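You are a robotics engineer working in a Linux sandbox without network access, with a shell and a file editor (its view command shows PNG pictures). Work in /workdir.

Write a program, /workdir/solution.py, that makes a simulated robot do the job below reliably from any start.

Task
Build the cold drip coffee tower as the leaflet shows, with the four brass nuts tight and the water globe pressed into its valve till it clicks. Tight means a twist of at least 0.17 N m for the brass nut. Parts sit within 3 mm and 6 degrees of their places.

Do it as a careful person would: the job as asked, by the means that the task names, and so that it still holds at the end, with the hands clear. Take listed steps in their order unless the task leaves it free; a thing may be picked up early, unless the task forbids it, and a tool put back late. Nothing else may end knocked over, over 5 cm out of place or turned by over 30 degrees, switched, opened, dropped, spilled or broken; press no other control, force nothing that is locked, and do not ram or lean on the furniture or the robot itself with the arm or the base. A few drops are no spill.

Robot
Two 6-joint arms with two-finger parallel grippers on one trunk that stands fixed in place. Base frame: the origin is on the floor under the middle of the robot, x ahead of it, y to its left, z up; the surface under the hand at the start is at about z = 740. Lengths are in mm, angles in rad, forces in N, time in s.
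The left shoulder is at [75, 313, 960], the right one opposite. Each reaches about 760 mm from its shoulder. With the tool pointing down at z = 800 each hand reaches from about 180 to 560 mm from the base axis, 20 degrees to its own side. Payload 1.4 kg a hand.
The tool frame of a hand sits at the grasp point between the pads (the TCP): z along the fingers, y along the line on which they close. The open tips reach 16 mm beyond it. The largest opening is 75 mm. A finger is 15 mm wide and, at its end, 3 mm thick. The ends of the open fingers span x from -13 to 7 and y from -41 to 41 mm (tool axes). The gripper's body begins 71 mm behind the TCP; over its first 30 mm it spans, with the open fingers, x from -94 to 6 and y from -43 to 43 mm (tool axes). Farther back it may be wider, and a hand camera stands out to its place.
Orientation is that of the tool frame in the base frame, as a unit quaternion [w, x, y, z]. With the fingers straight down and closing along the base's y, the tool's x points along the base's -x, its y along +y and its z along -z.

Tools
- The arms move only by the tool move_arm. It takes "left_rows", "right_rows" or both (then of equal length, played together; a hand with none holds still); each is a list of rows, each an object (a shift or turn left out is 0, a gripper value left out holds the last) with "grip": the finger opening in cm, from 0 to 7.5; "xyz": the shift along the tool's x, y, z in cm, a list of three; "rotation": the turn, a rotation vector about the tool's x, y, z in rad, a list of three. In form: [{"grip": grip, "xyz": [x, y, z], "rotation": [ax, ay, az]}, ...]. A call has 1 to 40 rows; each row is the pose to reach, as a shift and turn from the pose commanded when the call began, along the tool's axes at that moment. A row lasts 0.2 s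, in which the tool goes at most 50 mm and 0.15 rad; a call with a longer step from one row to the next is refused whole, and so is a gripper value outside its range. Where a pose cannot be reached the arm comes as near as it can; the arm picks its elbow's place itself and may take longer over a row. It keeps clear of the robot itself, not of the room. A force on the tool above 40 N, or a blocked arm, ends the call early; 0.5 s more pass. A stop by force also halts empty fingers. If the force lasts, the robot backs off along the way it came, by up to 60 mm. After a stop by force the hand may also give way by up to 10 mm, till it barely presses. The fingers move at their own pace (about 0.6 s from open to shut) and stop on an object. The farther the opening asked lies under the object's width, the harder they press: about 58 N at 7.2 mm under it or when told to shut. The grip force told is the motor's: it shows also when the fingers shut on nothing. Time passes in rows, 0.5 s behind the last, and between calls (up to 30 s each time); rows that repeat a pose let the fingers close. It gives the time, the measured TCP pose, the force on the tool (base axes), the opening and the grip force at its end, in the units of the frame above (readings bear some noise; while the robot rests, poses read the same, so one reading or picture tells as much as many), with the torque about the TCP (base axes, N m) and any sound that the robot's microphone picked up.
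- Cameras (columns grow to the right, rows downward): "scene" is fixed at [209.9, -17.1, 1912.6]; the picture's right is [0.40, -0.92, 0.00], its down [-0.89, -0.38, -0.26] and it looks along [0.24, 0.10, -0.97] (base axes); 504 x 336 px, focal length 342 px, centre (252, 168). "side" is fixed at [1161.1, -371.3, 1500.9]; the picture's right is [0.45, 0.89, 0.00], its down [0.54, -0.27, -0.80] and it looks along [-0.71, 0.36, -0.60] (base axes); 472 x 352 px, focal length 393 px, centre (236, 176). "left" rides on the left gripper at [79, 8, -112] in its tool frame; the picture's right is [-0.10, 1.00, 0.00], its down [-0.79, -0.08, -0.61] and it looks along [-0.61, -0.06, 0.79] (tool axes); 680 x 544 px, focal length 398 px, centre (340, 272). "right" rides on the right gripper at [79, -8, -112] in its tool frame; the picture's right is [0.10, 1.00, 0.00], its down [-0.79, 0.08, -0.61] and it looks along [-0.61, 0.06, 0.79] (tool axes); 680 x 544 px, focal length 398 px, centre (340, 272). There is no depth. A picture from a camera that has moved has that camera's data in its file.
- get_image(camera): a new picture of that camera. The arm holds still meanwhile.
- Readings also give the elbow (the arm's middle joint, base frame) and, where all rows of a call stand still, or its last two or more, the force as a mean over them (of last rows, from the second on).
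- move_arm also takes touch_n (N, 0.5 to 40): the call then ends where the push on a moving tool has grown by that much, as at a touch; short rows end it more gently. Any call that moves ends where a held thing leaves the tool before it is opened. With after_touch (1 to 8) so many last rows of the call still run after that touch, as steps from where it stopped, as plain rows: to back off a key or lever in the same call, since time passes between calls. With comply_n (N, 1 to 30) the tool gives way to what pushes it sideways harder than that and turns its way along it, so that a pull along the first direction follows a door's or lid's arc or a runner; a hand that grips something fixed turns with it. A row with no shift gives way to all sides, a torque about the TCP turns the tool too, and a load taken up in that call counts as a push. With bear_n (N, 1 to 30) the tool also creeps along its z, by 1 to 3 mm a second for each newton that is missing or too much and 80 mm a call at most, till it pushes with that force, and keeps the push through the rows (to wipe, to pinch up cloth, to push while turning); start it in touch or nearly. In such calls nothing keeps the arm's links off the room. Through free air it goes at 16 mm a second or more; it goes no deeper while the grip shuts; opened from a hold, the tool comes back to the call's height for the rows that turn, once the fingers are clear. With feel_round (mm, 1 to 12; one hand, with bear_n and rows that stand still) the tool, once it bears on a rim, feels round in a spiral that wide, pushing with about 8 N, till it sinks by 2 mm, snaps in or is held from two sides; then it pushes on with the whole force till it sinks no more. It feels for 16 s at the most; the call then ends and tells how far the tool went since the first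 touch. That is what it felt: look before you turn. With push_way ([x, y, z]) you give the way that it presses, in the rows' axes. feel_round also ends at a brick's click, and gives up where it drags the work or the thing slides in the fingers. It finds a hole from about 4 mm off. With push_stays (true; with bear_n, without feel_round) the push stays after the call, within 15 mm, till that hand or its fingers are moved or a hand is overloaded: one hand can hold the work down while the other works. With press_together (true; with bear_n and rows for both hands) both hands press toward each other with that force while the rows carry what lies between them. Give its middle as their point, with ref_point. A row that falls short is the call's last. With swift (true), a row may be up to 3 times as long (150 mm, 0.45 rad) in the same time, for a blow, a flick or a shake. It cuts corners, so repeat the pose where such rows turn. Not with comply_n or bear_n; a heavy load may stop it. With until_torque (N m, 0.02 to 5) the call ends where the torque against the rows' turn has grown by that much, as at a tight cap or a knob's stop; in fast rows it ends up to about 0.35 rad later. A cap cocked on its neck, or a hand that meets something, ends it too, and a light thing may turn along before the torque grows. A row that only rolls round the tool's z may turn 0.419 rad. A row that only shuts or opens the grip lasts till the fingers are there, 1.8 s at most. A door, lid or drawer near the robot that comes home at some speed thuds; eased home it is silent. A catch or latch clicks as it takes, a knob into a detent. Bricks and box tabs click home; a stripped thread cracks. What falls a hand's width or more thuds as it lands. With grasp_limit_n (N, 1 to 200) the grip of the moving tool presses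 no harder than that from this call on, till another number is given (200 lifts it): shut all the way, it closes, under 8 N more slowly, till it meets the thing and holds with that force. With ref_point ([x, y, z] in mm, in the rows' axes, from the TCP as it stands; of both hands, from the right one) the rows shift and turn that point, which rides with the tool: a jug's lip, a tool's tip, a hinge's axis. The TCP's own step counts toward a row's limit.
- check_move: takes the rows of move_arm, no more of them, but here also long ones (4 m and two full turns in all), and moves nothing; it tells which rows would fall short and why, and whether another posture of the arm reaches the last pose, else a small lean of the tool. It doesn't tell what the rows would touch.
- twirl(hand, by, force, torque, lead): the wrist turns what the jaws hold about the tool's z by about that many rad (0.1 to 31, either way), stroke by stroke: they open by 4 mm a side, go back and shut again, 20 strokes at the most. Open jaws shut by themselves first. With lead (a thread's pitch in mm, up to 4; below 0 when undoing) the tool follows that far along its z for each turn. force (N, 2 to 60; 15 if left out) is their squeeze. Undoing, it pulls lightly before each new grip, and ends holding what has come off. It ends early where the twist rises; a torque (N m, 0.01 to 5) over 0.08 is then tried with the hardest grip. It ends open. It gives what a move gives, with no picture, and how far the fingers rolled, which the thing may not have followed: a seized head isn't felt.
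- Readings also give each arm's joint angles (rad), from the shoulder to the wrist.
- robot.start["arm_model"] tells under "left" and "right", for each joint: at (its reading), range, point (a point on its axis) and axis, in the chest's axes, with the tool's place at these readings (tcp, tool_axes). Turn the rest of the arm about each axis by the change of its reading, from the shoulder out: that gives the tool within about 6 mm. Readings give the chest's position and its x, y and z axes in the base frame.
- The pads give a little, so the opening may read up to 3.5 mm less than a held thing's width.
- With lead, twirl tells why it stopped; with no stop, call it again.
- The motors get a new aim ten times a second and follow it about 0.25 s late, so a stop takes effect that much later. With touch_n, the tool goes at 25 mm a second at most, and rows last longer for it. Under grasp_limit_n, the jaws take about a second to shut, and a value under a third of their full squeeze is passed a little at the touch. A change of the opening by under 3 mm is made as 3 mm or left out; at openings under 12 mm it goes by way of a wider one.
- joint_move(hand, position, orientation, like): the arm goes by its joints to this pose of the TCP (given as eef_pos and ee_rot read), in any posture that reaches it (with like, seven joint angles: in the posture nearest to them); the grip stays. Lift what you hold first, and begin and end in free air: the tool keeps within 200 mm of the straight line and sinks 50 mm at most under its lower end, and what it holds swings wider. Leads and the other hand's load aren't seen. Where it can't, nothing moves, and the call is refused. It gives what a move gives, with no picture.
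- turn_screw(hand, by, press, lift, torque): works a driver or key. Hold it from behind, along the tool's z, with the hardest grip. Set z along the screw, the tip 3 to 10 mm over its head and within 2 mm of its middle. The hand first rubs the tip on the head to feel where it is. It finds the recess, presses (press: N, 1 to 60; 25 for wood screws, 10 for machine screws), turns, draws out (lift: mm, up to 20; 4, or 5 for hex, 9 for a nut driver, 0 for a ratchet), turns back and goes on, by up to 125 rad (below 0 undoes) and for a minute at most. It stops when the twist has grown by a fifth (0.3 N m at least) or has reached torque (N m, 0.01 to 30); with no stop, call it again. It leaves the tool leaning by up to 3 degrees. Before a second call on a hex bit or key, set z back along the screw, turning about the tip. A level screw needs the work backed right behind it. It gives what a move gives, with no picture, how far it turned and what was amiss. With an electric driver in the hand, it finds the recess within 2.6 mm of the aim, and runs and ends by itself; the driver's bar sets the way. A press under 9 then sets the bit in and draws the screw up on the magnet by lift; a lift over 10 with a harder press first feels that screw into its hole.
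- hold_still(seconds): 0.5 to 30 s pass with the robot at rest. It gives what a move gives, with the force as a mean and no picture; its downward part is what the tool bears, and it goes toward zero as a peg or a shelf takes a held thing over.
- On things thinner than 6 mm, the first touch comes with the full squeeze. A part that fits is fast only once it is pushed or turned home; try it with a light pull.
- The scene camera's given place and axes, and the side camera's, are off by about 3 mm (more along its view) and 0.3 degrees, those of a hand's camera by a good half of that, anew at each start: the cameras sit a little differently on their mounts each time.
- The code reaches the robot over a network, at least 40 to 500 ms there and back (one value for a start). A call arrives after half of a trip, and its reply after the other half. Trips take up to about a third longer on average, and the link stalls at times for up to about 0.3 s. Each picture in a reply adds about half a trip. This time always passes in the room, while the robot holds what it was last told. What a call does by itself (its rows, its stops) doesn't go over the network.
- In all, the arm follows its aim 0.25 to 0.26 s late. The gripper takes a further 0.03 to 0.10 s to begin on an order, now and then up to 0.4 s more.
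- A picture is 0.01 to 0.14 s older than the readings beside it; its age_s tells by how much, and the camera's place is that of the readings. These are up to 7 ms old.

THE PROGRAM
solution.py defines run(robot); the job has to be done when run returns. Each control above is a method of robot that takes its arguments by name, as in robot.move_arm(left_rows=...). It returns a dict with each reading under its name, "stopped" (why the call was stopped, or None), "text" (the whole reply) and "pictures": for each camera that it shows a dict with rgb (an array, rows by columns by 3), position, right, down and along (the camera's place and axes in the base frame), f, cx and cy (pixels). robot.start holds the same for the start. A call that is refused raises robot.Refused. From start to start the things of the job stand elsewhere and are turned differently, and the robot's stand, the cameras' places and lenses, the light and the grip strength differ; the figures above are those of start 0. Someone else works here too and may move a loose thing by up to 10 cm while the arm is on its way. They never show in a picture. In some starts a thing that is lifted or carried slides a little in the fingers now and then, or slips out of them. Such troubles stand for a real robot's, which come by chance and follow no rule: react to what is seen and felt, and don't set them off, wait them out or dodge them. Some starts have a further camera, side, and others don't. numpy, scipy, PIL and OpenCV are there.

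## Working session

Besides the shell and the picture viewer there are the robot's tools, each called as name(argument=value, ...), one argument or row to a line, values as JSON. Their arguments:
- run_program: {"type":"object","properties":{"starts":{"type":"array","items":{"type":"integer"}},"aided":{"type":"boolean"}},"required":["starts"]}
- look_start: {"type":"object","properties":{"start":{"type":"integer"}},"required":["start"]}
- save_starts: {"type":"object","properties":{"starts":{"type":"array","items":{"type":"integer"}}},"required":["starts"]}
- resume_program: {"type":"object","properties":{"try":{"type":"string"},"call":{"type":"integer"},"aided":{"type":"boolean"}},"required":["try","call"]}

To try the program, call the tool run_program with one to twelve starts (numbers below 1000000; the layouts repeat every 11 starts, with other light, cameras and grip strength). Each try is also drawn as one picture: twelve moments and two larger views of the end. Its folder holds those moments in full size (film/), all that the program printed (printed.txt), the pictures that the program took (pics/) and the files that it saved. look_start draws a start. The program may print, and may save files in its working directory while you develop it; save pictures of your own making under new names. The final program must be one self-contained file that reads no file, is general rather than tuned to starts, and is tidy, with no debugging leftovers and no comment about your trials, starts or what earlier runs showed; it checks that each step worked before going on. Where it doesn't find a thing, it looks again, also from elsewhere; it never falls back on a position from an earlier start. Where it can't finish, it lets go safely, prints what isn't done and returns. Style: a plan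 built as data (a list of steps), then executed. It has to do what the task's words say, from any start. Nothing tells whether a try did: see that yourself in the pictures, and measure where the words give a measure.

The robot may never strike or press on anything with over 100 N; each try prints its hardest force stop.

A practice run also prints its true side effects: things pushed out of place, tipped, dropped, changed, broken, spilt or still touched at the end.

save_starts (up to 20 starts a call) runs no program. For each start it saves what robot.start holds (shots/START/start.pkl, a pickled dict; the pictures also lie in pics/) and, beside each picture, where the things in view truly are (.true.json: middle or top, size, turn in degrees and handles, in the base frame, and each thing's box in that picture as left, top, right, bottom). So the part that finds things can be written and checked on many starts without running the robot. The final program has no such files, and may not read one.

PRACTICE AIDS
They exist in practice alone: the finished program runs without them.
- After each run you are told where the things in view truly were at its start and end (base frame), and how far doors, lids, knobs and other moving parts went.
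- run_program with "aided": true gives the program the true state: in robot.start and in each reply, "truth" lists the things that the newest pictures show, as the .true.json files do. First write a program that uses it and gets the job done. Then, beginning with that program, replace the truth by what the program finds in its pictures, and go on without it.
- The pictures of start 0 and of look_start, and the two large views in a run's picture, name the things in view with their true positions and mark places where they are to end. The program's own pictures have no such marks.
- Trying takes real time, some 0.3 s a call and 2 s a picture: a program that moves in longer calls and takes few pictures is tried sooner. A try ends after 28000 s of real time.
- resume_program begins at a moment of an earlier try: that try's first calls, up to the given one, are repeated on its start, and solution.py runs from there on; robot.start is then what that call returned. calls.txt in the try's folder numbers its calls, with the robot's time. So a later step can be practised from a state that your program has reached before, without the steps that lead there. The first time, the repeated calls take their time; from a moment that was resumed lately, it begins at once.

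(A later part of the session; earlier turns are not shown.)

```bash
cd /workdir && ls src dev && wc -l src/*.py
```

```text
dev:
__pycache__
an.py
build.py
cal.py
calls.py
col.py
common.py
core.py
drops.py
dry.py
ed.py
err.pkl
err2.pkl
fake.py
g.sh
geo.py
grid.py
ins.py
kin.py
kin0.py
lag.py
lag2.py
ld.py
m.py
moved.py
moved2.py
nuth.py
o.sh
r.sh
rec.py
replay.py
s.py
shf.py
slid.py
slid2.py
sw.py
t.py
t2.py
tb.py
tint.py
tunes.py
vis.py
x1.py
x2.py
x3.py
x4.py
x5.py
x6.py
x7.py
x8.py
x9.py

src:
a_geom.py
b_shape.py
c_parts.py
d_view.py
e_world.py
f_arm.py
g_room.py
h_find.py
i_hand.py
j_base.py
k_nuts.py
z_plan.py
  159 src/a_geom.py
  128 src/b_shape.py
  181 src/c_parts.py
  222 src/d_view.py
  163 src/e_world.py
  256 src/f_arm.py
  128 src/g_room.py
  174 src/h_find.py
  307 src/i_hand.py
  130 src/j_base.py
  109 src/k_nuts.py
   58 src/z_plan.py
 2015 total
```

```bash
cd /workdir && cat src/a_*.py src/b_*.py src/c_*.py
```

```text
"""Builds the cold drip coffee tower.

Every part is known by its shape and is tracked by its edges in the pictures. One Kalman filter
holds the places of the parts together with the errors of the arms and cameras, so each look
also calibrates the hand that took it. PLAN, at the end of the file, lists the leaflet's steps.
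Lengths are in mm and angles in rad; a pose is a 4 x 4 matrix.
"""
import contextlib
import functools
import itertools
from collections import Counter
from dataclasses import dataclass

import cv2
import numpy as np
from scipy.spatial import ConvexHull
from scipy.spatial.distance import cdist
from scipy.spatial.transform import Rotation

TABLE = 740.0
UP = np.array([0.0, 0.0, 1.0])


class Trouble(Exception):
    """A step did not come out as it should."""


# ---------------------------------------------------------------------------------- geometry

def rx(a):
    c, s = np.cos(a), np.sin(a)
    return np.array([[1, 0, 0], [0, c, -s], [0, s, c]])


def ry(a):
    c, s = np.cos(a), np.sin(a)
    return np.array([[c, 0, s], [0, 1, 0], [-s, 0, c]])


def rz(a):
    c, s = np.cos(a), np.sin(a)
    return np.array([[c, -s, 0], [s, c, 0], [0, 0, 1]])


def pose(R, p):
    T = np.zeros((4, 4))
    T[:3, :3], T[:3, 3], T[3, 3] = R, p, 1
    return T


def at(x, y, z, yaw=0.0):
    return pose(rz(yaw), (x, y, z))


def inv(T):
    return pose(T[:3, :3].T, -T[:3, :3].T @ T[:3, 3])


def exp(x):
    """The pose of a shift and a rotation vector."""
    return pose(cv2.Rodrigues(np.array(x[3:], float))[0], x[:3])


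def log(T):
    return np.r_[T[:3, 3], Rotation.from_matrix(T[:3, :3]).as_rotvec()]


def adjoint(T):
    """Carries a small shift and turn from the frame T into the frame that T is given in."""
    R, p = T[:3, :3], T[:3, 3]
    return np.block([[R, np.cross(p, R.T).T], [np.zeros((3, 3)), R]])


def apply(T, points):
    return np.asarray(points) @ T[:3, :3].T + T[:3, 3]


def shifted(T, by):
    return pose(T[:3, :3], T[:3, 3] + by)


def unit(v):
    return v / np.maximum(np.linalg.norm(v, axis=-1, keepdims=True), 1e-9)


def wrap(a, period=2 * np.pi):
    return (a + period / 2) % period - period / 2


def yaw_of(T):
    return np.arctan2(T[1, 0] - T[0, 1], T[0, 0] + T[1, 1])


def lean_of(T):
    return np.arccos(np.clip(T[2, 2], -1, 1))


def hand_pose(point, heading, tilt):
    """A hand with level jaws whose fingers lean from straight down towards the heading."""
    return pose(rz(heading) @ ry(np.pi - tilt), point)


# -------------------------------------------------------------------------------- kinematics

SIDE = {"left": -1.0, "right": 1.0}
JOINT_LOW = np.array([-2.583, -1.536, 0.035, -1.536, 0.035, -2.059])
JOINT_HIGH = np.array([3.019, 2.059, 3.054, 1.536, 3.107, 2.059])
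UPPER_ARM, FOREARM, WRIST, HAND = 264.0, np.array([-60.0, 0, 245]), 74.0, np.array([44.0, 0, 166.3])


def shoulder(side):
    return np.array([60.0, -300 * SIDE[side], 960.0])


def frames(side, q):
    """The frames of the six links, each at its joint, and of the tool."""
    s, out = SIDE[side], []
    R, p = np.eye(3), shoulder(side)
    for step, turn in (((0, 0, 0), rz(s * q[0])), ((20, 0, 0), ry(q[1])), ((0, 0, UPPER_ARM), ry(q[2])),
                       (FOREARM, ry(q[3])), ((0, 0, WRIST), rx(s * (q[4] - np.pi / 2))),
                       ((0, 0, 0), rz(s * q[5])), (HAND, np.eye(3))):
        p, R = p + R @ step, R @ turn
        out.append(pose(R, p))
    return out


def forward(side, q):
    return frames(side, q)[-1]


def axes(side, F):
    """The directions of the joints' axes, given the links' frames."""
    s = SIDE[side]
    return np.array([s * F[0][:3, 2], F[1][:3, 1], F[2][:3, 1], F[3][:3, 1], s * F[4][:3, 0], s * F[5][:3, 2]])


def screws(side, q):
    """How the tool moves with each joint, as columns of shift (at the origin) and turn."""
    F = frames(side, q)
    return np.c_[np.cross([T[:3, 3] for T in F[:6]], axes(side, F)), axes(side, F)].T


def inverse(side, T):
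    """The joints for a tool pose, and the room (rad) that they leave to their limits and to full stretch."""
    s, fore = SIDE[side], np.linalg.norm(FOREARM)
    wrist = T[:3, 3] - T[:3, :3] @ HAND - shoulder(side)
    swing = np.arctan2(wrist[1], wrist[0])
    M = rz(-swing) @ T[:3, :3]
    pitch = wrap(np.arctan2(M[0, 2], M[2, 2]) - 2.1) + 2.1
    out, up = np.hypot(wrist[0], wrist[1]) - 20 - WRIST * np.sin(pitch), wrist[2] - WRIST * np.cos(pitch)
    cosine = (out ** 2 + up ** 2 - UPPER_ARM ** 2 - fore ** 2) / (2 * UPPER_ARM * fore)
    bend = np.arccos(np.clip(cosine, -1, 1))
    q2 = np.arctan2(out, up) - np.arctan2(fore * np.sin(bend), UPPER_ARM + fore * np.cos(bend))
    q3 = bend + np.arctan2(-FOREARM[0], FOREARM[2])
    q = np.array([s * swing, q2, q3, pitch - q2 - q3, np.pi / 2 - s * np.arcsin(np.clip(M[1, 2], -1, 1)),
                  s * np.arctan2(M[1, 0], M[1, 1])])
    return q, min(np.min(q - JOINT_LOW), np.min(JOINT_HIGH - q), 1.2 * (0.99 - cosine))


# ------------------------------------------------------------------------------------ shapes

def circle(r, z, n=36):
    a = np.arange(n) * 2 * np.pi / n
    return np.c_[r * np.cos(a), r * np.sin(a), np.full(n, float(z))]


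def rectangle(a, b, z, r=0.0):
    """The corners of an a by b rectangle at height z, rounded with radius r."""
    return np.array([[sx * (a / 2 - r) + r * np.cos(t + k * np.pi / 2), sy * (b / 2 - r) + r * np.sin(t + k * np.pi / 2), z]
                     for k, (sx, sy) in enumerate(((1, 1), (-1, 1), (-1, -1), (1, -1)))
                     for t in (np.linspace(0, np.pi / 2, 5) if r else [0])])


def fence(a, b, z=0.0):
    """Points all along the sides of an a by b rectangle."""
    corners = rectangle(a, b, z)
    return np.vstack([np.linspace(p, q, 5)[1:] for p, q in zip(corners, np.roll(corners, 1, 0))])


def square(a, z):
    return rectangle(a, a, z)


def lathe(*profile, n=36):
    """The corners of a turned part whose profile is given as radius, height, radius, height ..."""
    return np.vstack([circle(r, z, n) for r, z in zip(profile[::2], profile[1::2])])


def box(x, y, z):
    return np.array(list(itertools.product(x, y, z)), float)


class Solid:
    """A convex lump: its faces as planes, a ball around it, and points spread over its skin."""

    def __init__(self, corners, opaque=True):
        self.hull, self.opaque = ConvexHull(corners), opaque
        planes = self.hull.equations
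        self.planes = planes[np.unique(np.round(planes, 3), axis=0, return_index=True)[1]]
        self.middle = (corners.min(0) + corners.max(0)) / 2
        self.radius = np.linalg.norm(corners - self.middle, axis=1).max()

    def skin(self, spacing):
        points = [self.hull.points[self.hull.vertices]]
        for corners in self.hull.points[self.hull.simplices]:
            n = int(np.linalg.norm(corners - np.roll(corners, 1, 0), axis=1).max() / spacing * 2) + 1
            points.append(np.array([(i, j, n - i - j) for i in range(n + 1) for j in range(n + 1 - i)]) @ corners / n)
        points = np.vstack(points)
        return points[np.unique(np.round(points / spacing), axis=0, return_index=True)[1]]

    def distance(self, points):
        """A lower bound of each point's distance; negative inside."""
        return (points @ self.planes[:, :3].T + self.planes[:, 3]).max(-1)

    def hides(self, eye, points):
        towards = (points - eye) @ self.planes[:, :3].T
        t = -(self.planes[:, :3] @ eye + self.planes[:, 3] + 0.5) / np.where(np.abs(towards) < 1e-9, 1e-9, towards)
        return np.where(towards < 0, t, 0).max(1) < np.where(towards >= 0, t, 1).min(1)


class Shape:
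    """Convex solids, and samples along the edges that a camera can find.

    A sample is a point, its edge's direction, the normals of the two faces that meet there, and
    whether the edge is a crease, which shows also where it is not part of the outline. Warmth is
    the least logarithm of red over blue that the shape shows beside its edges.
    """

    def __init__(self, warmth=-9.0, step=3.0, spacing=9.0):
        self.step, self.spacing, self.edges, self.solids, self._skin = step, spacing, np.zeros((0, 13)), [], None
        self.warmth, self.paints, self.period = warmth, [], 0.0

    def edge(self, a, b, first=UP, second=UP, crease=True):
        n = max(1, round(np.linalg.norm(b - a) / self.step))
        samples = [np.r_[a + (b - a) * (i + 0.5) / n, unit(b - a), first, second, crease] for i in range(n)]
        self.edges = np.vstack([self.edges] + samples)
        return self

    def rim(self, loop, facing=UP):
        """A closed edge that is seen from one side; from all sides if it faces nowhere."""
        for a, b in zip(loop, np.roll(loop, -1, 0)):
            self.edge(a, b, facing, facing)
        return self

    def lump(self, *loops, opaque=True):
        """A solid whose edges are not looked for."""
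        self.solids.append(Solid(np.vstack(loops), opaque))
        return self

    def outline(self, *loops, creases=True, where=lambda a, b: True):
        hull = ConvexHull(np.vstack(loops))
        normals = hull.equations[:, :3]
        for i, corners in enumerate(hull.simplices):
            for k, j in enumerate(hull.neighbors[i]):
                a, b = hull.points[np.delete(corners, k)]
                if j > i and normals[i] @ normals[j] < 0.99999 and where(a, b):
                    self.edge(a, b, normals[i], normals[j], creases and normals[i] @ normals[j] < 0.8)
        return self

    def solid(self, *loops, opaque=True, **options):
        return self.lump(*loops, opaque=opaque).outline(*loops, **options)

    def paint(self, colour, *points):
        """Level points at which a colour shows from above while the shape rests on the table."""
        self.paints.append((colour, np.vstack(points)))
        return self

    def repeats(self, period):
        """The turn after which the shape looks the same; it is 0 for a round one."""
        self.period = period
        return self

    def skin(self):
        if self._skin is None:
            self._skin = np.vstack([solid.skin(self.spacing) for solid in self.solids])
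        return self._skin

    def lying(self, lean):
        """The pose in which the shape lies on the ground over the origin, tipped by an angle."""
        points = self.skin() @ ry(lean).T
        return pose(ry(lean), (-(points[:, 0].min() + points[:, 0].max()) / 2, 0, -points[:, 2].min()))


def upright_edges(a, b):
    return abs(a[2] - b[2]) > 0.1


# ------------------------------------------------------------------------------------- parts
# A part's origin is the middle of the face on which it rests.

CORNERS = [np.array([x, y, 0.0]) for x in (70, -70) for y in (45, -45)]
SLOTS = (75, 25, -25, -75)
WOODEN, BRAZEN = 0.17, 0.45

# Mean and spread of the logarithms of brightness, red over green and blue over green, against the table's.
COLOURS = {"table": ((-0.08, 0.0, 0.0), (0.22, 0.04, 0.04)), "stone": ((-0.4, 0.08, 0.18), (0.25, 0.05, 0.05)),
           "brown": ((-0.5, 0.39, -0.1), (0.35, 0.06, 0.07)), "wood": ((-0.05, 0.25, -0.17), (0.22, 0.05, 0.08)),
           "brass": ((-0.3, 0.33, -0.8), (0.5, 0.13, 0.27)), "amber": ((-0.45, 0.22, -0.27), (0.22, 0.07, 0.13)),
           "white": ((0.45, 0.11, 0.11), (0.15, 0.05, 0.05)), "glass": ((0.07, 0.02, 0.11), (0.15, 0.04, 0.035))}


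def base_shape():
    shape = Shape().solid(rectangle(174, 124, 0, 5.75), rectangle(174, 124, 24, 5.75))
    shape.outline(lathe(45.15, 24, 45.15, 30.25)).rim(circle(40.05, 24))
    for corner in CORNERS:
        shape.rim(square(11.1, 23.5) + corner)
    return shape.paint("stone", fence(160, 110, 24), circle(25, 24, 6)).paint("table", fence(200, 150)).repeats(np.pi)


def shelf_shape():
    shape = Shape(WOODEN).solid(rectangle(170, 120, 0, 6), rectangle(170, 120, 12, 6)).rim(circle(22.1, 12))
    for corner in CORNERS:
        shape.rim(square(14.75, 12) + corner)
    shape.paint("brown", fence(160, 110, 12), circle(32, 12, 8)).paint("table", circle(10, 0, 6))
    return shape.paint("table", fence(186, 136)).repeats(np.pi)


def dark_pillar_shape():
    shape = Shape(WOODEN).solid(square(20, 0), square(20, 120))
    shape.solid(square(11, 120), square(11, 143), square(6.5, 146))
    shape.solid(square(11, 0), square(11, -11), square(6.5, -14))
    return shape.paint("brown", fence(96, 8, 18)).paint("table", fence(184, 46, 4)).repeats(np.pi / 2)


def pale_pillar_shape():
    shape = Shape(WOODEN).solid(square(20, 0), square(20, 110))
    shape.solid(square(11, 110), square(11, 118)).solid(lathe(3, 118, 3, 132, n=12))
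    return shape.paint("wood", fence(84, 8, 18)).paint("table", fence(156, 46, 4)).repeats(np.pi / 2)


def pillar_rack_shape():
    shape = Shape(WOODEN).solid(rectangle(190, 90, 0, 6), rectangle(190, 90, 19, 6))
    shape.paint("wood", fence(180, 80, 19)).paint("table", fence(224, 124)).paint("wood", box(SLOTS, (25,), (115,)))
    return shape.paint("brown", box(SLOTS, (-25,), (100,))).paint("brown", box(SLOTS, (-25,), (140,))).repeats(2 * np.pi)


def glass_rack_shape():
    shape = Shape(WOODEN).solid(rectangle(244, 72, 0, 6), rectangle(244, 72, 40, 6))
    shape.paint("wood", box((-114, -45, -25, 25), (-29, 29), (40,))).paint("brass", circle(19, 46, 8))
    return shape.paint("glass", circle(35, 78, 12) + (82, 0, 0)).paint("table", fence(280, 110)).repeats(2 * np.pi)


def vessel(body, neck, top, creases, opaque):
    """A turned glass body with a straight neck of that radius up to its top."""
    shape = Shape().solid(lathe(*body), creases=creases, opaque=opaque)
    return shape.solid(lathe(neck, body[-1], neck, top), creases=False, opaque=False, where=upright_edges).rim(circle(neck, top), 0 * UP)


def carafe_shape():
    shape = vessel((37.8, 0, 39, 1.2, 39, 44.2, 23, 67), 23, 90.3, creases=False, opaque=True)
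    return shape.paint("amber", circle(31, 40, 12), circle(12, 40, 4)).paint("table", circle(54, 35, 12))


def globe_shape():
    shape = vessel((13.2, 0, 39, 19.5, 39, 51, 26, 68.5), 26, 84.5, creases=True, opaque=False)
    return shape.lump(lathe(12, 0, 12, -18), opaque=False)


def cup_shape():
    shape = Shape().solid(lathe(27.25, 0, 27.25, 62.3), creases=False, opaque=False, where=upright_edges)
    shape.rim(circle(27.25, 62.3), 0 * UP).solid(lathe(27.5, 44.3, 27.5, 56.3))
    return shape.lump(lathe(19, 0, 19, -10, 4, -30), opaque=False)


def filter_shape():
    shape = Shape().solid(lathe(24, 0, 24, 4)).solid(lathe(2.5, 4, 2.5, 62, n=12)).solid(lathe(7.1, 62, 7.1, 74, 5.1, 76, n=16))
    return shape.paint("white", circle(16, 4, 12)).paint("table", circle(32, 0, 12))


def valve_shape():
    shape = Shape().solid(lathe(25, 0, 25, 4)).solid(lathe(17, 4, 17, 22)).lump(lathe(19, 0, 19, -10, 4, -28))
    return shape.solid(apply(pose(ry(np.pi / 2), (0, 0, 13.7)), lathe(4.7, 24.3, 4.7, 29.2, n=16))).repeats(2 * np.pi)


def lid_shape():
    shape = Shape(WOODEN).solid(lathe(28.2, 8, 28.2, 12.5)).solid(lathe(8, 12.5, 8, 30.2, 6, 32.2, n=20)).solid(lathe(20.5, 0, 20.5, 8))
    return shape.paint("brown", circle(21, 12, 12)).paint("brass", circle(3, 26, 4)).paint("table", circle(38, 6, 12))


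def nut_shape():
    shape = Shape(BRAZEN, step=2.0).solid(lathe(11.9, 0, 11.9, 10.4)).lump(lathe(9.2, 10.4, 7.3, 14, 3, 16.5))
    shape.rim(circle(9.5, 10.4, 24)).rim(circle(3.7, 0, 20), -UP)
    return shape.paint("brass", circle(7, 9, 8)).paint("table", circle(22, 4, 12))


TIPS, PADS = np.array([2.0, 0, 12]), np.array([-2.0, 0, 3])
STEEP = (23, 30, 37, 44, 51, 58, 65, 72, 80, 88)


def hold(point, tip=TIPS, heading=0.0, cost=0.0):
    """A way to hold a part: its point, the tool's point that goes there, the hand's heading on it, and what speaks against it."""
    return point, tip, heading, cost


@dataclass
class Kind:
    """What is known of a kind of part."""
    shape: Shape
    weight: float = 0.0
    width: float = 0.0                          # between the fingers
    holds: tuple = ()
    tilts: tuple = (16, 23, 30, 37, 44, 51)     # of the hand against the part's axis, in degrees
    play: float = 9.0                           # beside each open finger
    entry: float = 0.0                          # the height over its seat at which the part meets what takes it
    push: float = 2.0                           # the force that seats it
    lead: float = 0.0                           # how far to aim short, since a soft arm creeps outward at a touch
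    rests: tuple = (0,)                         # the leans in which it can lie on the table
    least: float = 0.45                         # the share of its edges that a picture must show
    landmark: bool = False
    snaps: bool = False

    @property
    def opening(self):
        return self.width + 2 * self.play


def pillar_kind(shape, weight, z, lead):
    holds = hold((0, 0, z), PADS), hold((0, 0, z + 12), PADS, cost=0.4), hold((0, 0, z), cost=1)
    return Kind(shape, weight, 20, holds, STEEP + (100, -80), 6.5, 14, 4, lead, (np.pi / 2,), landmark=True)


KINDS = {
    "base": Kind(base_shape(), landmark=True),
    "pillar rack": Kind(pillar_rack_shape(), landmark=True),
    "glass rack": Kind(glass_rack_shape(), least=0.4, landmark=True),
    "carafe": Kind(carafe_shape(), 1.2, 46, (hold((0, 0, 74)),), entry=6.3, least=0.4),
    "dark pillar": pillar_kind(dark_pillar_shape(), 0.35, 91, 1.3),
    "pale pillar": pillar_kind(pale_pillar_shape(), 0.3, 80, 0.6),
    "shelf": Kind(shelf_shape(), 1.6, 40, (hold((0, 40, 7)), hold((0, -40, 7))), entry=26, push=3, landmark=True),
    "cup": Kind(cup_shape(), 0.7, 55, (hold((0, 0, 32), PADS), hold((0, 0, 50), PADS, cost=0.5)), STEEP, entry=30),
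    "filter": Kind(filter_shape(), 0.3, 14, (hold((0, 0, 68), (TIPS + PADS) / 2), hold((0, 0, 68), cost=0.4)), entry=58, push=1),
    "nut": Kind(nut_shape(), 0.4, 24, (hold((0, 0, 7.7)),), (16, *STEEP[:6], -43, 100, -80, 147, -133), 7, 3.4,
                rests=(0, np.pi / 2, 2.67, np.pi)),
    "valve": Kind(valve_shape(), 1.5, 46, tuple(hold((6, 0, 13), heading=s * np.pi / 2) for s in (1, -1)), STEEP, 4.5, 28),
    "globe": Kind(globe_shape(), 1.5, 52, (hold((0, 0, 77), PADS),), STEEP[3:], entry=18, least=0.38, snaps=True),
    "lid": Kind(lid_shape(), 0.4, 16, (hold((0, 0, 22)),), (40, 44, 48, 52, 56), entry=8),
}


def finger_shape(s):
    """A finger of the shut hand in the tool frame; s is the sign of its side."""
    def cut(z, back, thick):
        return box((back, 4), (0, s * thick), (z,))
    shape = Shape().lump(cut(16.5, -4, 2.5), cut(-8, -19, 9))
    return shape.lump(cut(-8, -19, 9), cut(-44, -51, 23), cut(-58, -68, 27)).lump(cut(-56, -72, 27), cut(-68, -92, 27))


def palm_shape(side):
    shape = Shape(spacing=14.0).lump(box((-94, 6), (-43, 43), (-62, -84))).lump(box((-92, -70), (-15, 15), (-84, -112)))
    shape.lump(apply(mount(side), box((-13, 13), (-13, 13), (-25, -1))), opaque=False)
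    return shape.lump(lathe(29, -84, 29, -190, n=12) + (-44, 0, 0)).lump(box((70, -20), (-10, 10), (-116, -126)), opaque=False)


def wrist_shape():
    return Shape(spacing=24.0).lump(box((-105, 35), (-36, 36), (40, 106))).lump(box((-36, 36), (-45, 45), (-36, 40)))


def link_shape(start, end):
    return Shape(spacing=30.0).lump(box((-38, 38), (-42, 42), (-36, 36)) + start, box((-34, 34), (-40, 40), (0,)) + end)


def mount(side):
    """Where a hand's camera sits in the tool frame."""
    s = SIDE[side]
    R = np.array([[0.098 * s, 0.995, 0], [-0.787, 0.077 * s, -0.612], [-0.609, 0.06 * s, 0.791]]).T
    return pose(Rotation.from_matrix(R).as_matrix(), (79, -7.6 * s, -112))
```

```bash
cd /workdir && cat src/d_*.py src/e_*.py
```

```text
# ---------------------------------------------------------------------------------- pictures

class View:
    """One picture. Poses called X give a shape in the frame of the camera that took it."""

    def __init__(self, picture, earlier=None):
        self.rgb, self.f = picture["rgb"], picture["f"]
        axes_given = np.array([picture["right"], picture["down"], picture["along"]]).T
        self.place = pose(Rotation.from_matrix(axes_given).as_matrix(), picture["position"])
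        self.centre = np.array([picture["cx"], picture["cy"]]) - 0.5
        self.size = np.array(self.rgb.shape[1::-1])
        self.image = cv2.GaussianBlur(16 * np.sqrt(self.rgb.astype(np.float32) + 8), (0, 0), 0.7)
        gx, gy = cv2.Sobel(self.image, -1, 1, 0) / 8, cv2.Sobel(self.image, -1, 0, 1) / 8
        xx, yy, xy = (gx * gx).sum(2), (gy * gy).sum(2), (gx * gy).sum(2)
        self.grain = np.dstack([xx - yy, 2 * xy]) / (xx + yy + 9)[..., None]
        self._blurred, self._tints = {}, {}
        self.cast = earlier.cast if earlier else self.table_tone() @ (0, 1, -1)

    def tone(self):
        """The logarithms of brightness, red over green and blue over green."""
        tone = np.log(self.rgb.astype(np.float32) + 4)
        return np.dstack([tone.mean(2), tone[..., 0] - tone[..., 1], tone[..., 2] - tone[..., 1]])

    def table_tone(self):
        table = apply(inv(self.place), box(np.arange(330, 800, 10), np.arange(-550, 550, 10), (TABLE,)))
        table = self.project(table[(table[:, 2] > 20) & self.inside(self.project(table))])
        table = self.colours(table, self.tone) if len(table) else np.zeros((1, 3))
        return np.median(table[table[:, 1] <= np.percentile(table[:, 1], 40)], 0)

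    def tint(self, warmth):
        """For each pixel, how surely (0 to 1) something of at least this warmth of colour is right beside it."""
        if warmth not in self._tints:
            warmest = cv2.dilate(2 * np.log(self.image[..., 0] / self.image[..., 2]), np.ones((5, 5), np.uint8))
            self._tints[warmth] = np.clip((warmest - float(self.cast) - warmth) / 0.15 + 0.5, 0, 1)
        return self._tints[warmth]

    def project(self, points):
        return points[..., :2] / np.maximum(points[..., 2:], 1) * self.f + self.centre

    def inside(self, pixels, border=3):
        return ((pixels > border) & (pixels < self.size - 1 - border)).all(-1)

    def visible(self, shape, X, screens=()):
        """The shape's edge samples that are in sight. Screens are solids with their poses."""
        eye = inv(X)[:3, 3]
        edges = shape.edges
        first, second = (np.sum((edges[:, :3] - eye) * edges[:, k:k + 3], 1) < 1e-9 for k in (6, 9))
        edges = edges[(first ^ second) | ((edges[:, 12] > 0) & (first | second))]
        points = apply(X, edges[:, :3])
        keep = (points[:, 2] > 20) & self.inside(self.project(points))
        edges, points = edges[keep], points[keep]
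        for solid, Y in [(solid, X) for solid in shape.solids if solid.opaque] + list(screens):
            rays, middle = unit(points), apply(Y, solid.middle)
            near = middle @ middle - (rays @ middle) ** 2 < solid.radius ** 2
            if near.any():
                back = inv(Y)
                near[near] = solid.hides(back[:3, 3], apply(back, points[near]))
                edges, points = edges[~near], points[~near]
        return edges

    def trace(self, edges, X):
        """The pixels of edge samples and the directions across them."""
        points = apply(X, edges[:, :3])
        pixels = self.project(points)
        along = self.project(points + 0.1 * edges[:, 3:6] @ X[:3, :3].T) - pixels
        return pixels, unit(along[:, ::-1] * (1, -1))

    def slopes(self, points, directions, X):
        """How far the shape's points move along these picture directions with a shift and turn of X."""
        P = apply(X, points)
        G = (np.c_[directions, -np.sum(directions * P[:, :2], 1) / P[:, 2]] * self.f / P[:, 2:]) @ X[:3, :3]
        return np.c_[G, np.cross(points, G)]

    def scan(self, edges, X, reach, blur, warmth):
        """How well the edges suit the picture at every shift within reach."""
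        if (reach, blur, warmth) not in self._blurred:
            grain = cv2.GaussianBlur(self.grain * self.tint(warmth)[..., None], (0, 0), blur) * blur ** 0.5
            self._blurred[reach, blur, warmth] = [np.pad(grain[..., k], reach) for k in (0, 1)]
        straight, slant = self._blurred[reach, blur, warmth]
        total = np.zeros((2 * reach + 1, 2 * reach + 1), np.float32)
        pixels, across = self.trace(edges, X)
        for (u, v), (a, b), weight in zip(np.round(pixels).astype(int), across.tolist(), votes(edges).tolist()):
            window = np.s_[v:v + 2 * reach + 1, u:u + 2 * reach + 1]
            total += straight[window] * (weight * (a * a - b * b)) + slant[window] * (weight * 2 * a * b)
        return total

    def colours(self, pixels, image=None):
        pixels = np.atleast_2d(pixels).astype(np.float32)
        grid = pixels if pixels.ndim == 3 else pixels[None]
        out = cv2.remap(self.image if image is None else image, grid[..., 0], grid[..., 1], cv2.INTER_LINEAR,
                        borderMode=cv2.BORDER_REPLICATE)
        return out if pixels.ndim == 3 else out[0]

    def match(self, pixels, across, reach, warmth):
        """For each sample, the way to the likeliest edge across it, and that edge's strength (0 to 1)."""
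        steps = np.arange(-reach - 1, reach + 1.1, 0.5)
        line = pixels[:, None] + across[:, None] * steps[:, None]
        along = (across[:, ::-1] * (1, -1))[:, None]
        profile = sum(self.colours(line + k * along) for k in (-1.2, 0, 1.2)) / 3
        slope = np.linalg.norm(profile[:, 2:] - profile[:, :-2], axis=2)
        before, here, after, steps = slope[:, :-2], slope[:, 1:-1], slope[:, 2:], steps[2:-2]
        tint = self.colours(line[:, 2:-2], self.tint(warmth))
        merit = np.where((here >= before) & (here > after), tint * here / (here + 6), 0) * np.exp(-0.8 * (steps / reach) ** 2)
        best = np.arange(len(pixels)), merit.argmax(1)
        before, here, after = before[best], here[best], after[best]
        way = steps[best[1]] + 0.25 * (before - after) / np.minimum(before - 2 * here + after, -1e-6)
        found = merit[best] > 0
        return np.where(found, way, 0), np.where(found, tint[best] * here ** 2 / (here ** 2 + 9), 0)

    def refine(self, shape, X, expected, spread, screens, reaches):
        """Fits X to the edges, held back by the covariance of the expected pose."""
        prior = np.linalg.inv(spread)
        for reach in reaches:
            edges = self.visible(shape, X, screens)
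            if len(edges) < MIN_SAMPLES:
                return None
            pixels, across = self.trace(edges, X)
            way, strength = self.match(pixels, across, reach, shape.warmth)
            found = pixels + across * way[:, None]
            for _ in range(4):
                miss = np.sum((found - self.project(apply(X, edges[:, :3]))) * across, 1)
                J = self.slopes(edges[:, :3], across, X)
                weight = strength / (1 + (miss / (0.35 * reach)) ** 2) ** 2
                info, pull = J.T @ (J * weight[:, None]), J.T @ (weight * miss)
                step = np.linalg.solve(info + prior, pull - prior @ log(inv(expected) @ X))
                X = X @ exp(step)
        offset = log(inv(expected) @ X)
        return Fit(X, votes(edges) @ (strength * np.exp(-miss ** 2)), edges[:, :3], info,
                   pull + info @ (offset - step), prior @ offset, offset @ prior @ offset)

    def search(self, shape, expected, spread, screens):
        """The best fit of a shape around its expected pose, as far out as the covariance allows."""
        edges = self.visible(shape, expected, screens)
        seen = edges if len(edges) >= MIN_SAMPLES else shape.edges
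        middle, root = seen[:, :3].mean(0), np.linalg.cholesky(spread)
        if apply(expected, middle)[2] < 20:
            return None
        G = self.slopes(np.array([middle, middle]), np.eye(2), expected)
        across = self.trace(seen, expected)[1]
        warp = np.sqrt(np.mean(np.sum(((self.slopes(seen[:, :3], across, expected) - across @ G) @ root) ** 2, 1)))
        shift = G @ spread @ G.T + 0.25 * np.eye(2)
        drift = np.sqrt(np.linalg.eigvalsh(shift)[1])
        reach, blur = int(np.clip(3.5 * drift + 2, 5, 30)), 1.0 if warp < 1.5 else 2.0
        grid = np.stack(np.meshgrid(*[np.arange(-reach, reach + 1)] * 2), -1)
        gain = spread @ G.T @ np.linalg.inv(shift)
        rng, starts = np.random.default_rng(0), []
        for k in range(int(np.clip(2 * warp ** 2 + (drift / 5) ** 2, 1, 160))):
            x = root @ rng.normal(size=6) * min(k, 1)
            X = expected @ exp(x)
            sample = self.visible(shape, X, screens)
            if len(sample) < max(MIN_SAMPLES, 0.4 * len(edges)):
                continue
            shifts = grid + G @ x
            merit = self.scan(sample[::len(sample) // 200 + 1], X, reach, blur, shape.warmth)
            merit = merit - 0.004 * np.sum(shifts @ np.linalg.inv(shift) * shifts, -1)
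            way = grid[np.unravel_index(merit.argmax(), merit.shape)]
            slope = self.slopes(np.array([middle, middle]), np.eye(2), X)
            starts.append((merit.max(), X @ exp(gain @ np.linalg.solve(slope @ gain, way))))
        starts = [X for _, X in sorted(starts, key=lambda start: -start[0])[:4]]
        fits = [self.refine(shape, X, expected, spread, screens, (6, 4, 3, 2, 2) if warp > 1 else (3, 2, 2))
                for X in starts]
        return max(filter(None, fits), key=lambda fit: fit.score - 0.004 * fit.surprise, default=None)

    def colour_map(self, colour, camera, xs, ys, z):
        """How much the picture looks like a colour at a level grid of points in the room."""
        mean, sigma = COLOURS[colour]
        likeness = 1 / (1 + (np.sum(((self.tone - self.table_tone() - mean) / sigma) ** 2, 2) / 7) ** 2)
        grid = apply(inv(camera), np.stack(np.meshgrid(xs, ys, z, indexing="ij"), -1)[:, :, 0])
        pixels = self.project(grid)
        return self.colours(pixels, likeness.astype(np.float32)) * (self.inside(pixels) & (grid[..., 2] > 20))

    def table_edge(self, camera):
        """The x of the table's near edge."""
        xs = np.arange(150, 550, 2.0)
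        green = self.colour_map("table", camera, xs, np.arange(-200, 200, 5.0), TABLE).mean(1)
        return xs[np.argmin(np.cumsum(green - 0.35))]

    def sweep(self, shape, camera, middle, reach, level=TABLE, cell=2.5):
        """Places on a level, within reach of the middle, at which a shape's colours show: merits and poses."""
        paints = [(colour, points) for colour, points in shape.paints if colour != "table" or level == TABLE]
        rim = int(max(np.linalg.norm(points[:, :2], axis=1).max() for _, points in paints) / cell) + 2
        xs, ys = (m + cell * np.arange(-int(r / cell) - rim, int(r / cell) + rim + 1) for m, r in zip(middle, reach))
        layers = [self.colour_map(colour, camera, xs, ys, level + points[0, 2]) for colour, points in paints]
        n, m = len(xs) - 2 * rim, len(ys) - 2 * rim
        best, turns = np.zeros((n, m)), np.zeros((n, m))
        for yaw in np.arange(72 if shape.period else 1) * np.pi / 36:
            merit = 1.0
            for layer, (_, points) in zip(layers, paints):
                cells = np.round((points @ rz(yaw).T)[:, :2] / cell).astype(int) + rim
                merit = merit * sum(layer[i:i + n, j:j + m] for i, j in cells) / len(cells)
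            turns[merit > best] = yaw
            best = np.maximum(best, merit)
        best = best ** (1 / len(layers))
        peaks = np.argwhere((best == cv2.dilate(best, np.ones((11, 11)))) & (best > (0.6 if level == TABLE else 0.72)))
        return [(best[i, j], at(xs[i + rim], ys[j + rim], level, turns[i, j])) for i, j in peaks]


MIN_SAMPLES = 14


def votes(edges):
    """The samples' shares in a score. Edges of each direction count alike, so long ones can't outvote a part's ends."""
    group = np.abs(edges[:, 3:6]).argmax(1)
    weights = 1 / (np.bincount(group)[group] + 12)
    return weights / weights.sum()


@dataclass
class Fit:
    """A shape found in a picture.

    Score is the share of its edges that matched, and points are their samples. Info and pull are what
    they tell, in information form. Tug and surprise measure the way from the expected pose by its spread.
    """
    X: np.ndarray
    score: float
    points: np.ndarray
    info: np.ndarray
    pull: np.ndarray
    tug: np.ndarray
    surprise: float
# -------------------------------------------------------------------- what is where: the filter

class Belief:
    """An error-state Kalman filter over everything whose pose is uncertain."""

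    def __init__(self):
        self.P, self.members = np.zeros((0, 0)), []

    def enrol(self, member, sigma):
        n = len(self.P)
        self.P = np.pad(self.P, (0, len(sigma)))
        self.members.append(member)
        span = slice(n, n + len(sigma))
        self.loosen(span, np.diag(sigma))
        return span

    def forget(self, span):
        self.P[span, :] = self.P[:, span] = 0

    def loosen(self, span, root):
        self.P[span, span] += root @ root.T

    def update(self, H, info, pull, floor):
        """Takes in a measurement of H x given in information form; floor is its least covariance."""
        spread = H @ self.P @ H.T + floor
        gain = self.P @ H.T @ np.linalg.inv(np.eye(len(H)) + info @ spread)
        change = gain @ pull
        self.P = self.P - gain @ info @ H @ self.P
        self.P = (self.P + self.P.T) / 2
        for member in self.members:
            member.correct(change[member.span])


class Body:
    """A rigid thing, posed in the frame of what carries it (None: the room)."""

    def __init__(self, belief, name, shape, carrier, T, sigma):
        self.belief, self.name, self.shape, self.carrier, self.T = belief, name, shape, carrier, T
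        self.span = belief.enrol(self, sigma)

    def pose(self):
        return self.carrier.pose() @ self.T if self.carrier else self.T

    def jacobian(self):
        H = self.carrier.jacobian() if self.carrier else np.zeros((6, len(self.belief.P)))
        H[:, self.span] += adjoint(self.pose())
        return H

    def correct(self, change):
        self.T = self.T @ exp(change)

    def put(self, carrier, T, sigma, frame=None):
        """Hands the body to a carrier, with a fresh spread."""
        self.carrier, self.T = carrier, T
        self.belief.forget(self.span)
        self.loosen(sigma, frame)

    def loosen(self, sigma, frame=None):
        """Adds doubt along the room's axes, or along those of a frame that is given in the body's own."""
        frame = pose(self.pose()[:3, :3].T, 0) if frame is None else frame
        self.belief.loosen(self.span, adjoint(frame) * sigma)

    def turn_about(self, W):
        """Takes another pose in the room that looks the same."""
        change, P = inv(self.pose()) @ W, self.belief.P
        self.T, A = self.T @ change, adjoint(inv(change))
        P[self.span, :] = A @ P[self.span, :]
        P[:, self.span] = P[:, self.span] @ A.T


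class Part(Body):
    """A thing on the table. It keeps the grips that were tried on it, where it was taken from and where it is bound."""

    def __init__(self, belief, name, carrier, T, sigma):
        super().__init__(belief, name, KINDS[name].shape, carrier, T, sigma)
        self.kind, self.fitted, self.doubted, self.tried = KINDS[name], False, False, []
        self.home = self.bound = carrier, T

    def points(self):
        return apply(self.pose(), self.shape.skin())

    def middle(self):
        points = self.points()
        return (points.min(0) + points.max(0)) / 2

    def root(self):
        """The lowest part of the stack that this one is in."""
        return self.carrier.root() if isinstance(self.carrier, Part) else self

    def missed(self):
        """Puts the part's place in doubt, and returns the trouble to raise."""
        self.doubted = self.root().doubted = True
        return Trouble(f"the {self.name} is not where it should be")


class ArmModel:
    """Where an arm truly is for its readings: joint offsets, play, sag, and the seat of its shoulder."""

    OFFSET = np.array([0.015, 0.015, 0.02, 0.06, 0.04, 0.025])
    PLAY = np.array([0.0015, 0.0015, 0.002, 0.003, 0.003, 0.004])
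    SAG = np.array([0.0, 0.006, 0.008, 0.012, 0.012, 0.0])
    SEAT = np.array([14.0, 10.0, 8.0, 0.006, 0.006, 0.001])

    def __init__(self, belief, side):
        self.belief, self.side, self.errors = belief, side, np.zeros(24)
        self.span = belief.enrol(self, np.r_[self.OFFSET, self.PLAY, self.SAG, self.SEAT])
        self.q = None

    def correct(self, change):
        self.errors += change

    def moved_to(self, q):
        """New readings; what was learnt about the play fades with the way that the joints have gone."""
        if self.q is not None:
            keep = np.exp(-np.abs(q - self.q) / 0.25 - np.linalg.norm(q - self.q) / 0.8)
            play, P = slice(self.span.start + 6, self.span.start + 12), self.belief.P
            self.errors[6:12] *= keep
            P[play, :] *= keep[:, None]
            P[:, play] *= keep
            self.belief.loosen(play, np.diag(self.PLAY * np.sqrt(1 - keep ** 2)))
        self.q = q

    def levers(self, q):
        """The lever of the hand's weight about each joint, in units of 300 mm."""
        F = frames(self.side, q)
        hand, (x, y, _) = apply(F[6], -0.5 * HAND), axes(self.side, F).T
        dx, dy, _ = np.array([hand - T[:3, 3] for T in F[:6]]).T
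        return (y * dx - x * dy) / 300

    def joint_errors(self, q):
        return self.errors[:6] + self.errors[6:12] + self.errors[12:18] * self.levers(q)

    def seat(self):
        T = pose(np.eye(3), shoulder(self.side))
        return T @ exp(self.errors[18:]) @ inv(T)

    def frames(self, q=None):
        q = self.q if q is None else q
        seat = self.seat()
        return [seat @ T for T in frames(self.side, q + self.joint_errors(q))]

    def pose(self, q=None):
        return self.frames(q)[-1]

    def jacobian(self):
        S = adjoint(self.seat()) @ screws(self.side, self.q + self.joint_errors(self.q))
        H = np.zeros((6, len(self.belief.P)))
        H[:, self.span] = np.c_[S, S, S * self.levers(self.q), adjoint(self.seat() @ pose(np.eye(3), shoulder(self.side)))]
        return H

    def solve(self, T):
        """The readings at which the tool is truly at T, and the room that is left there."""
        q, room = inverse(self.side, inv(self.seat()) @ T)
        reading = q - self.joint_errors(q)
        return reading, min(room, inverse(self.side, forward(self.side, reading))[1])


def report(*what):
    pass


def note(*what):
    pass
```

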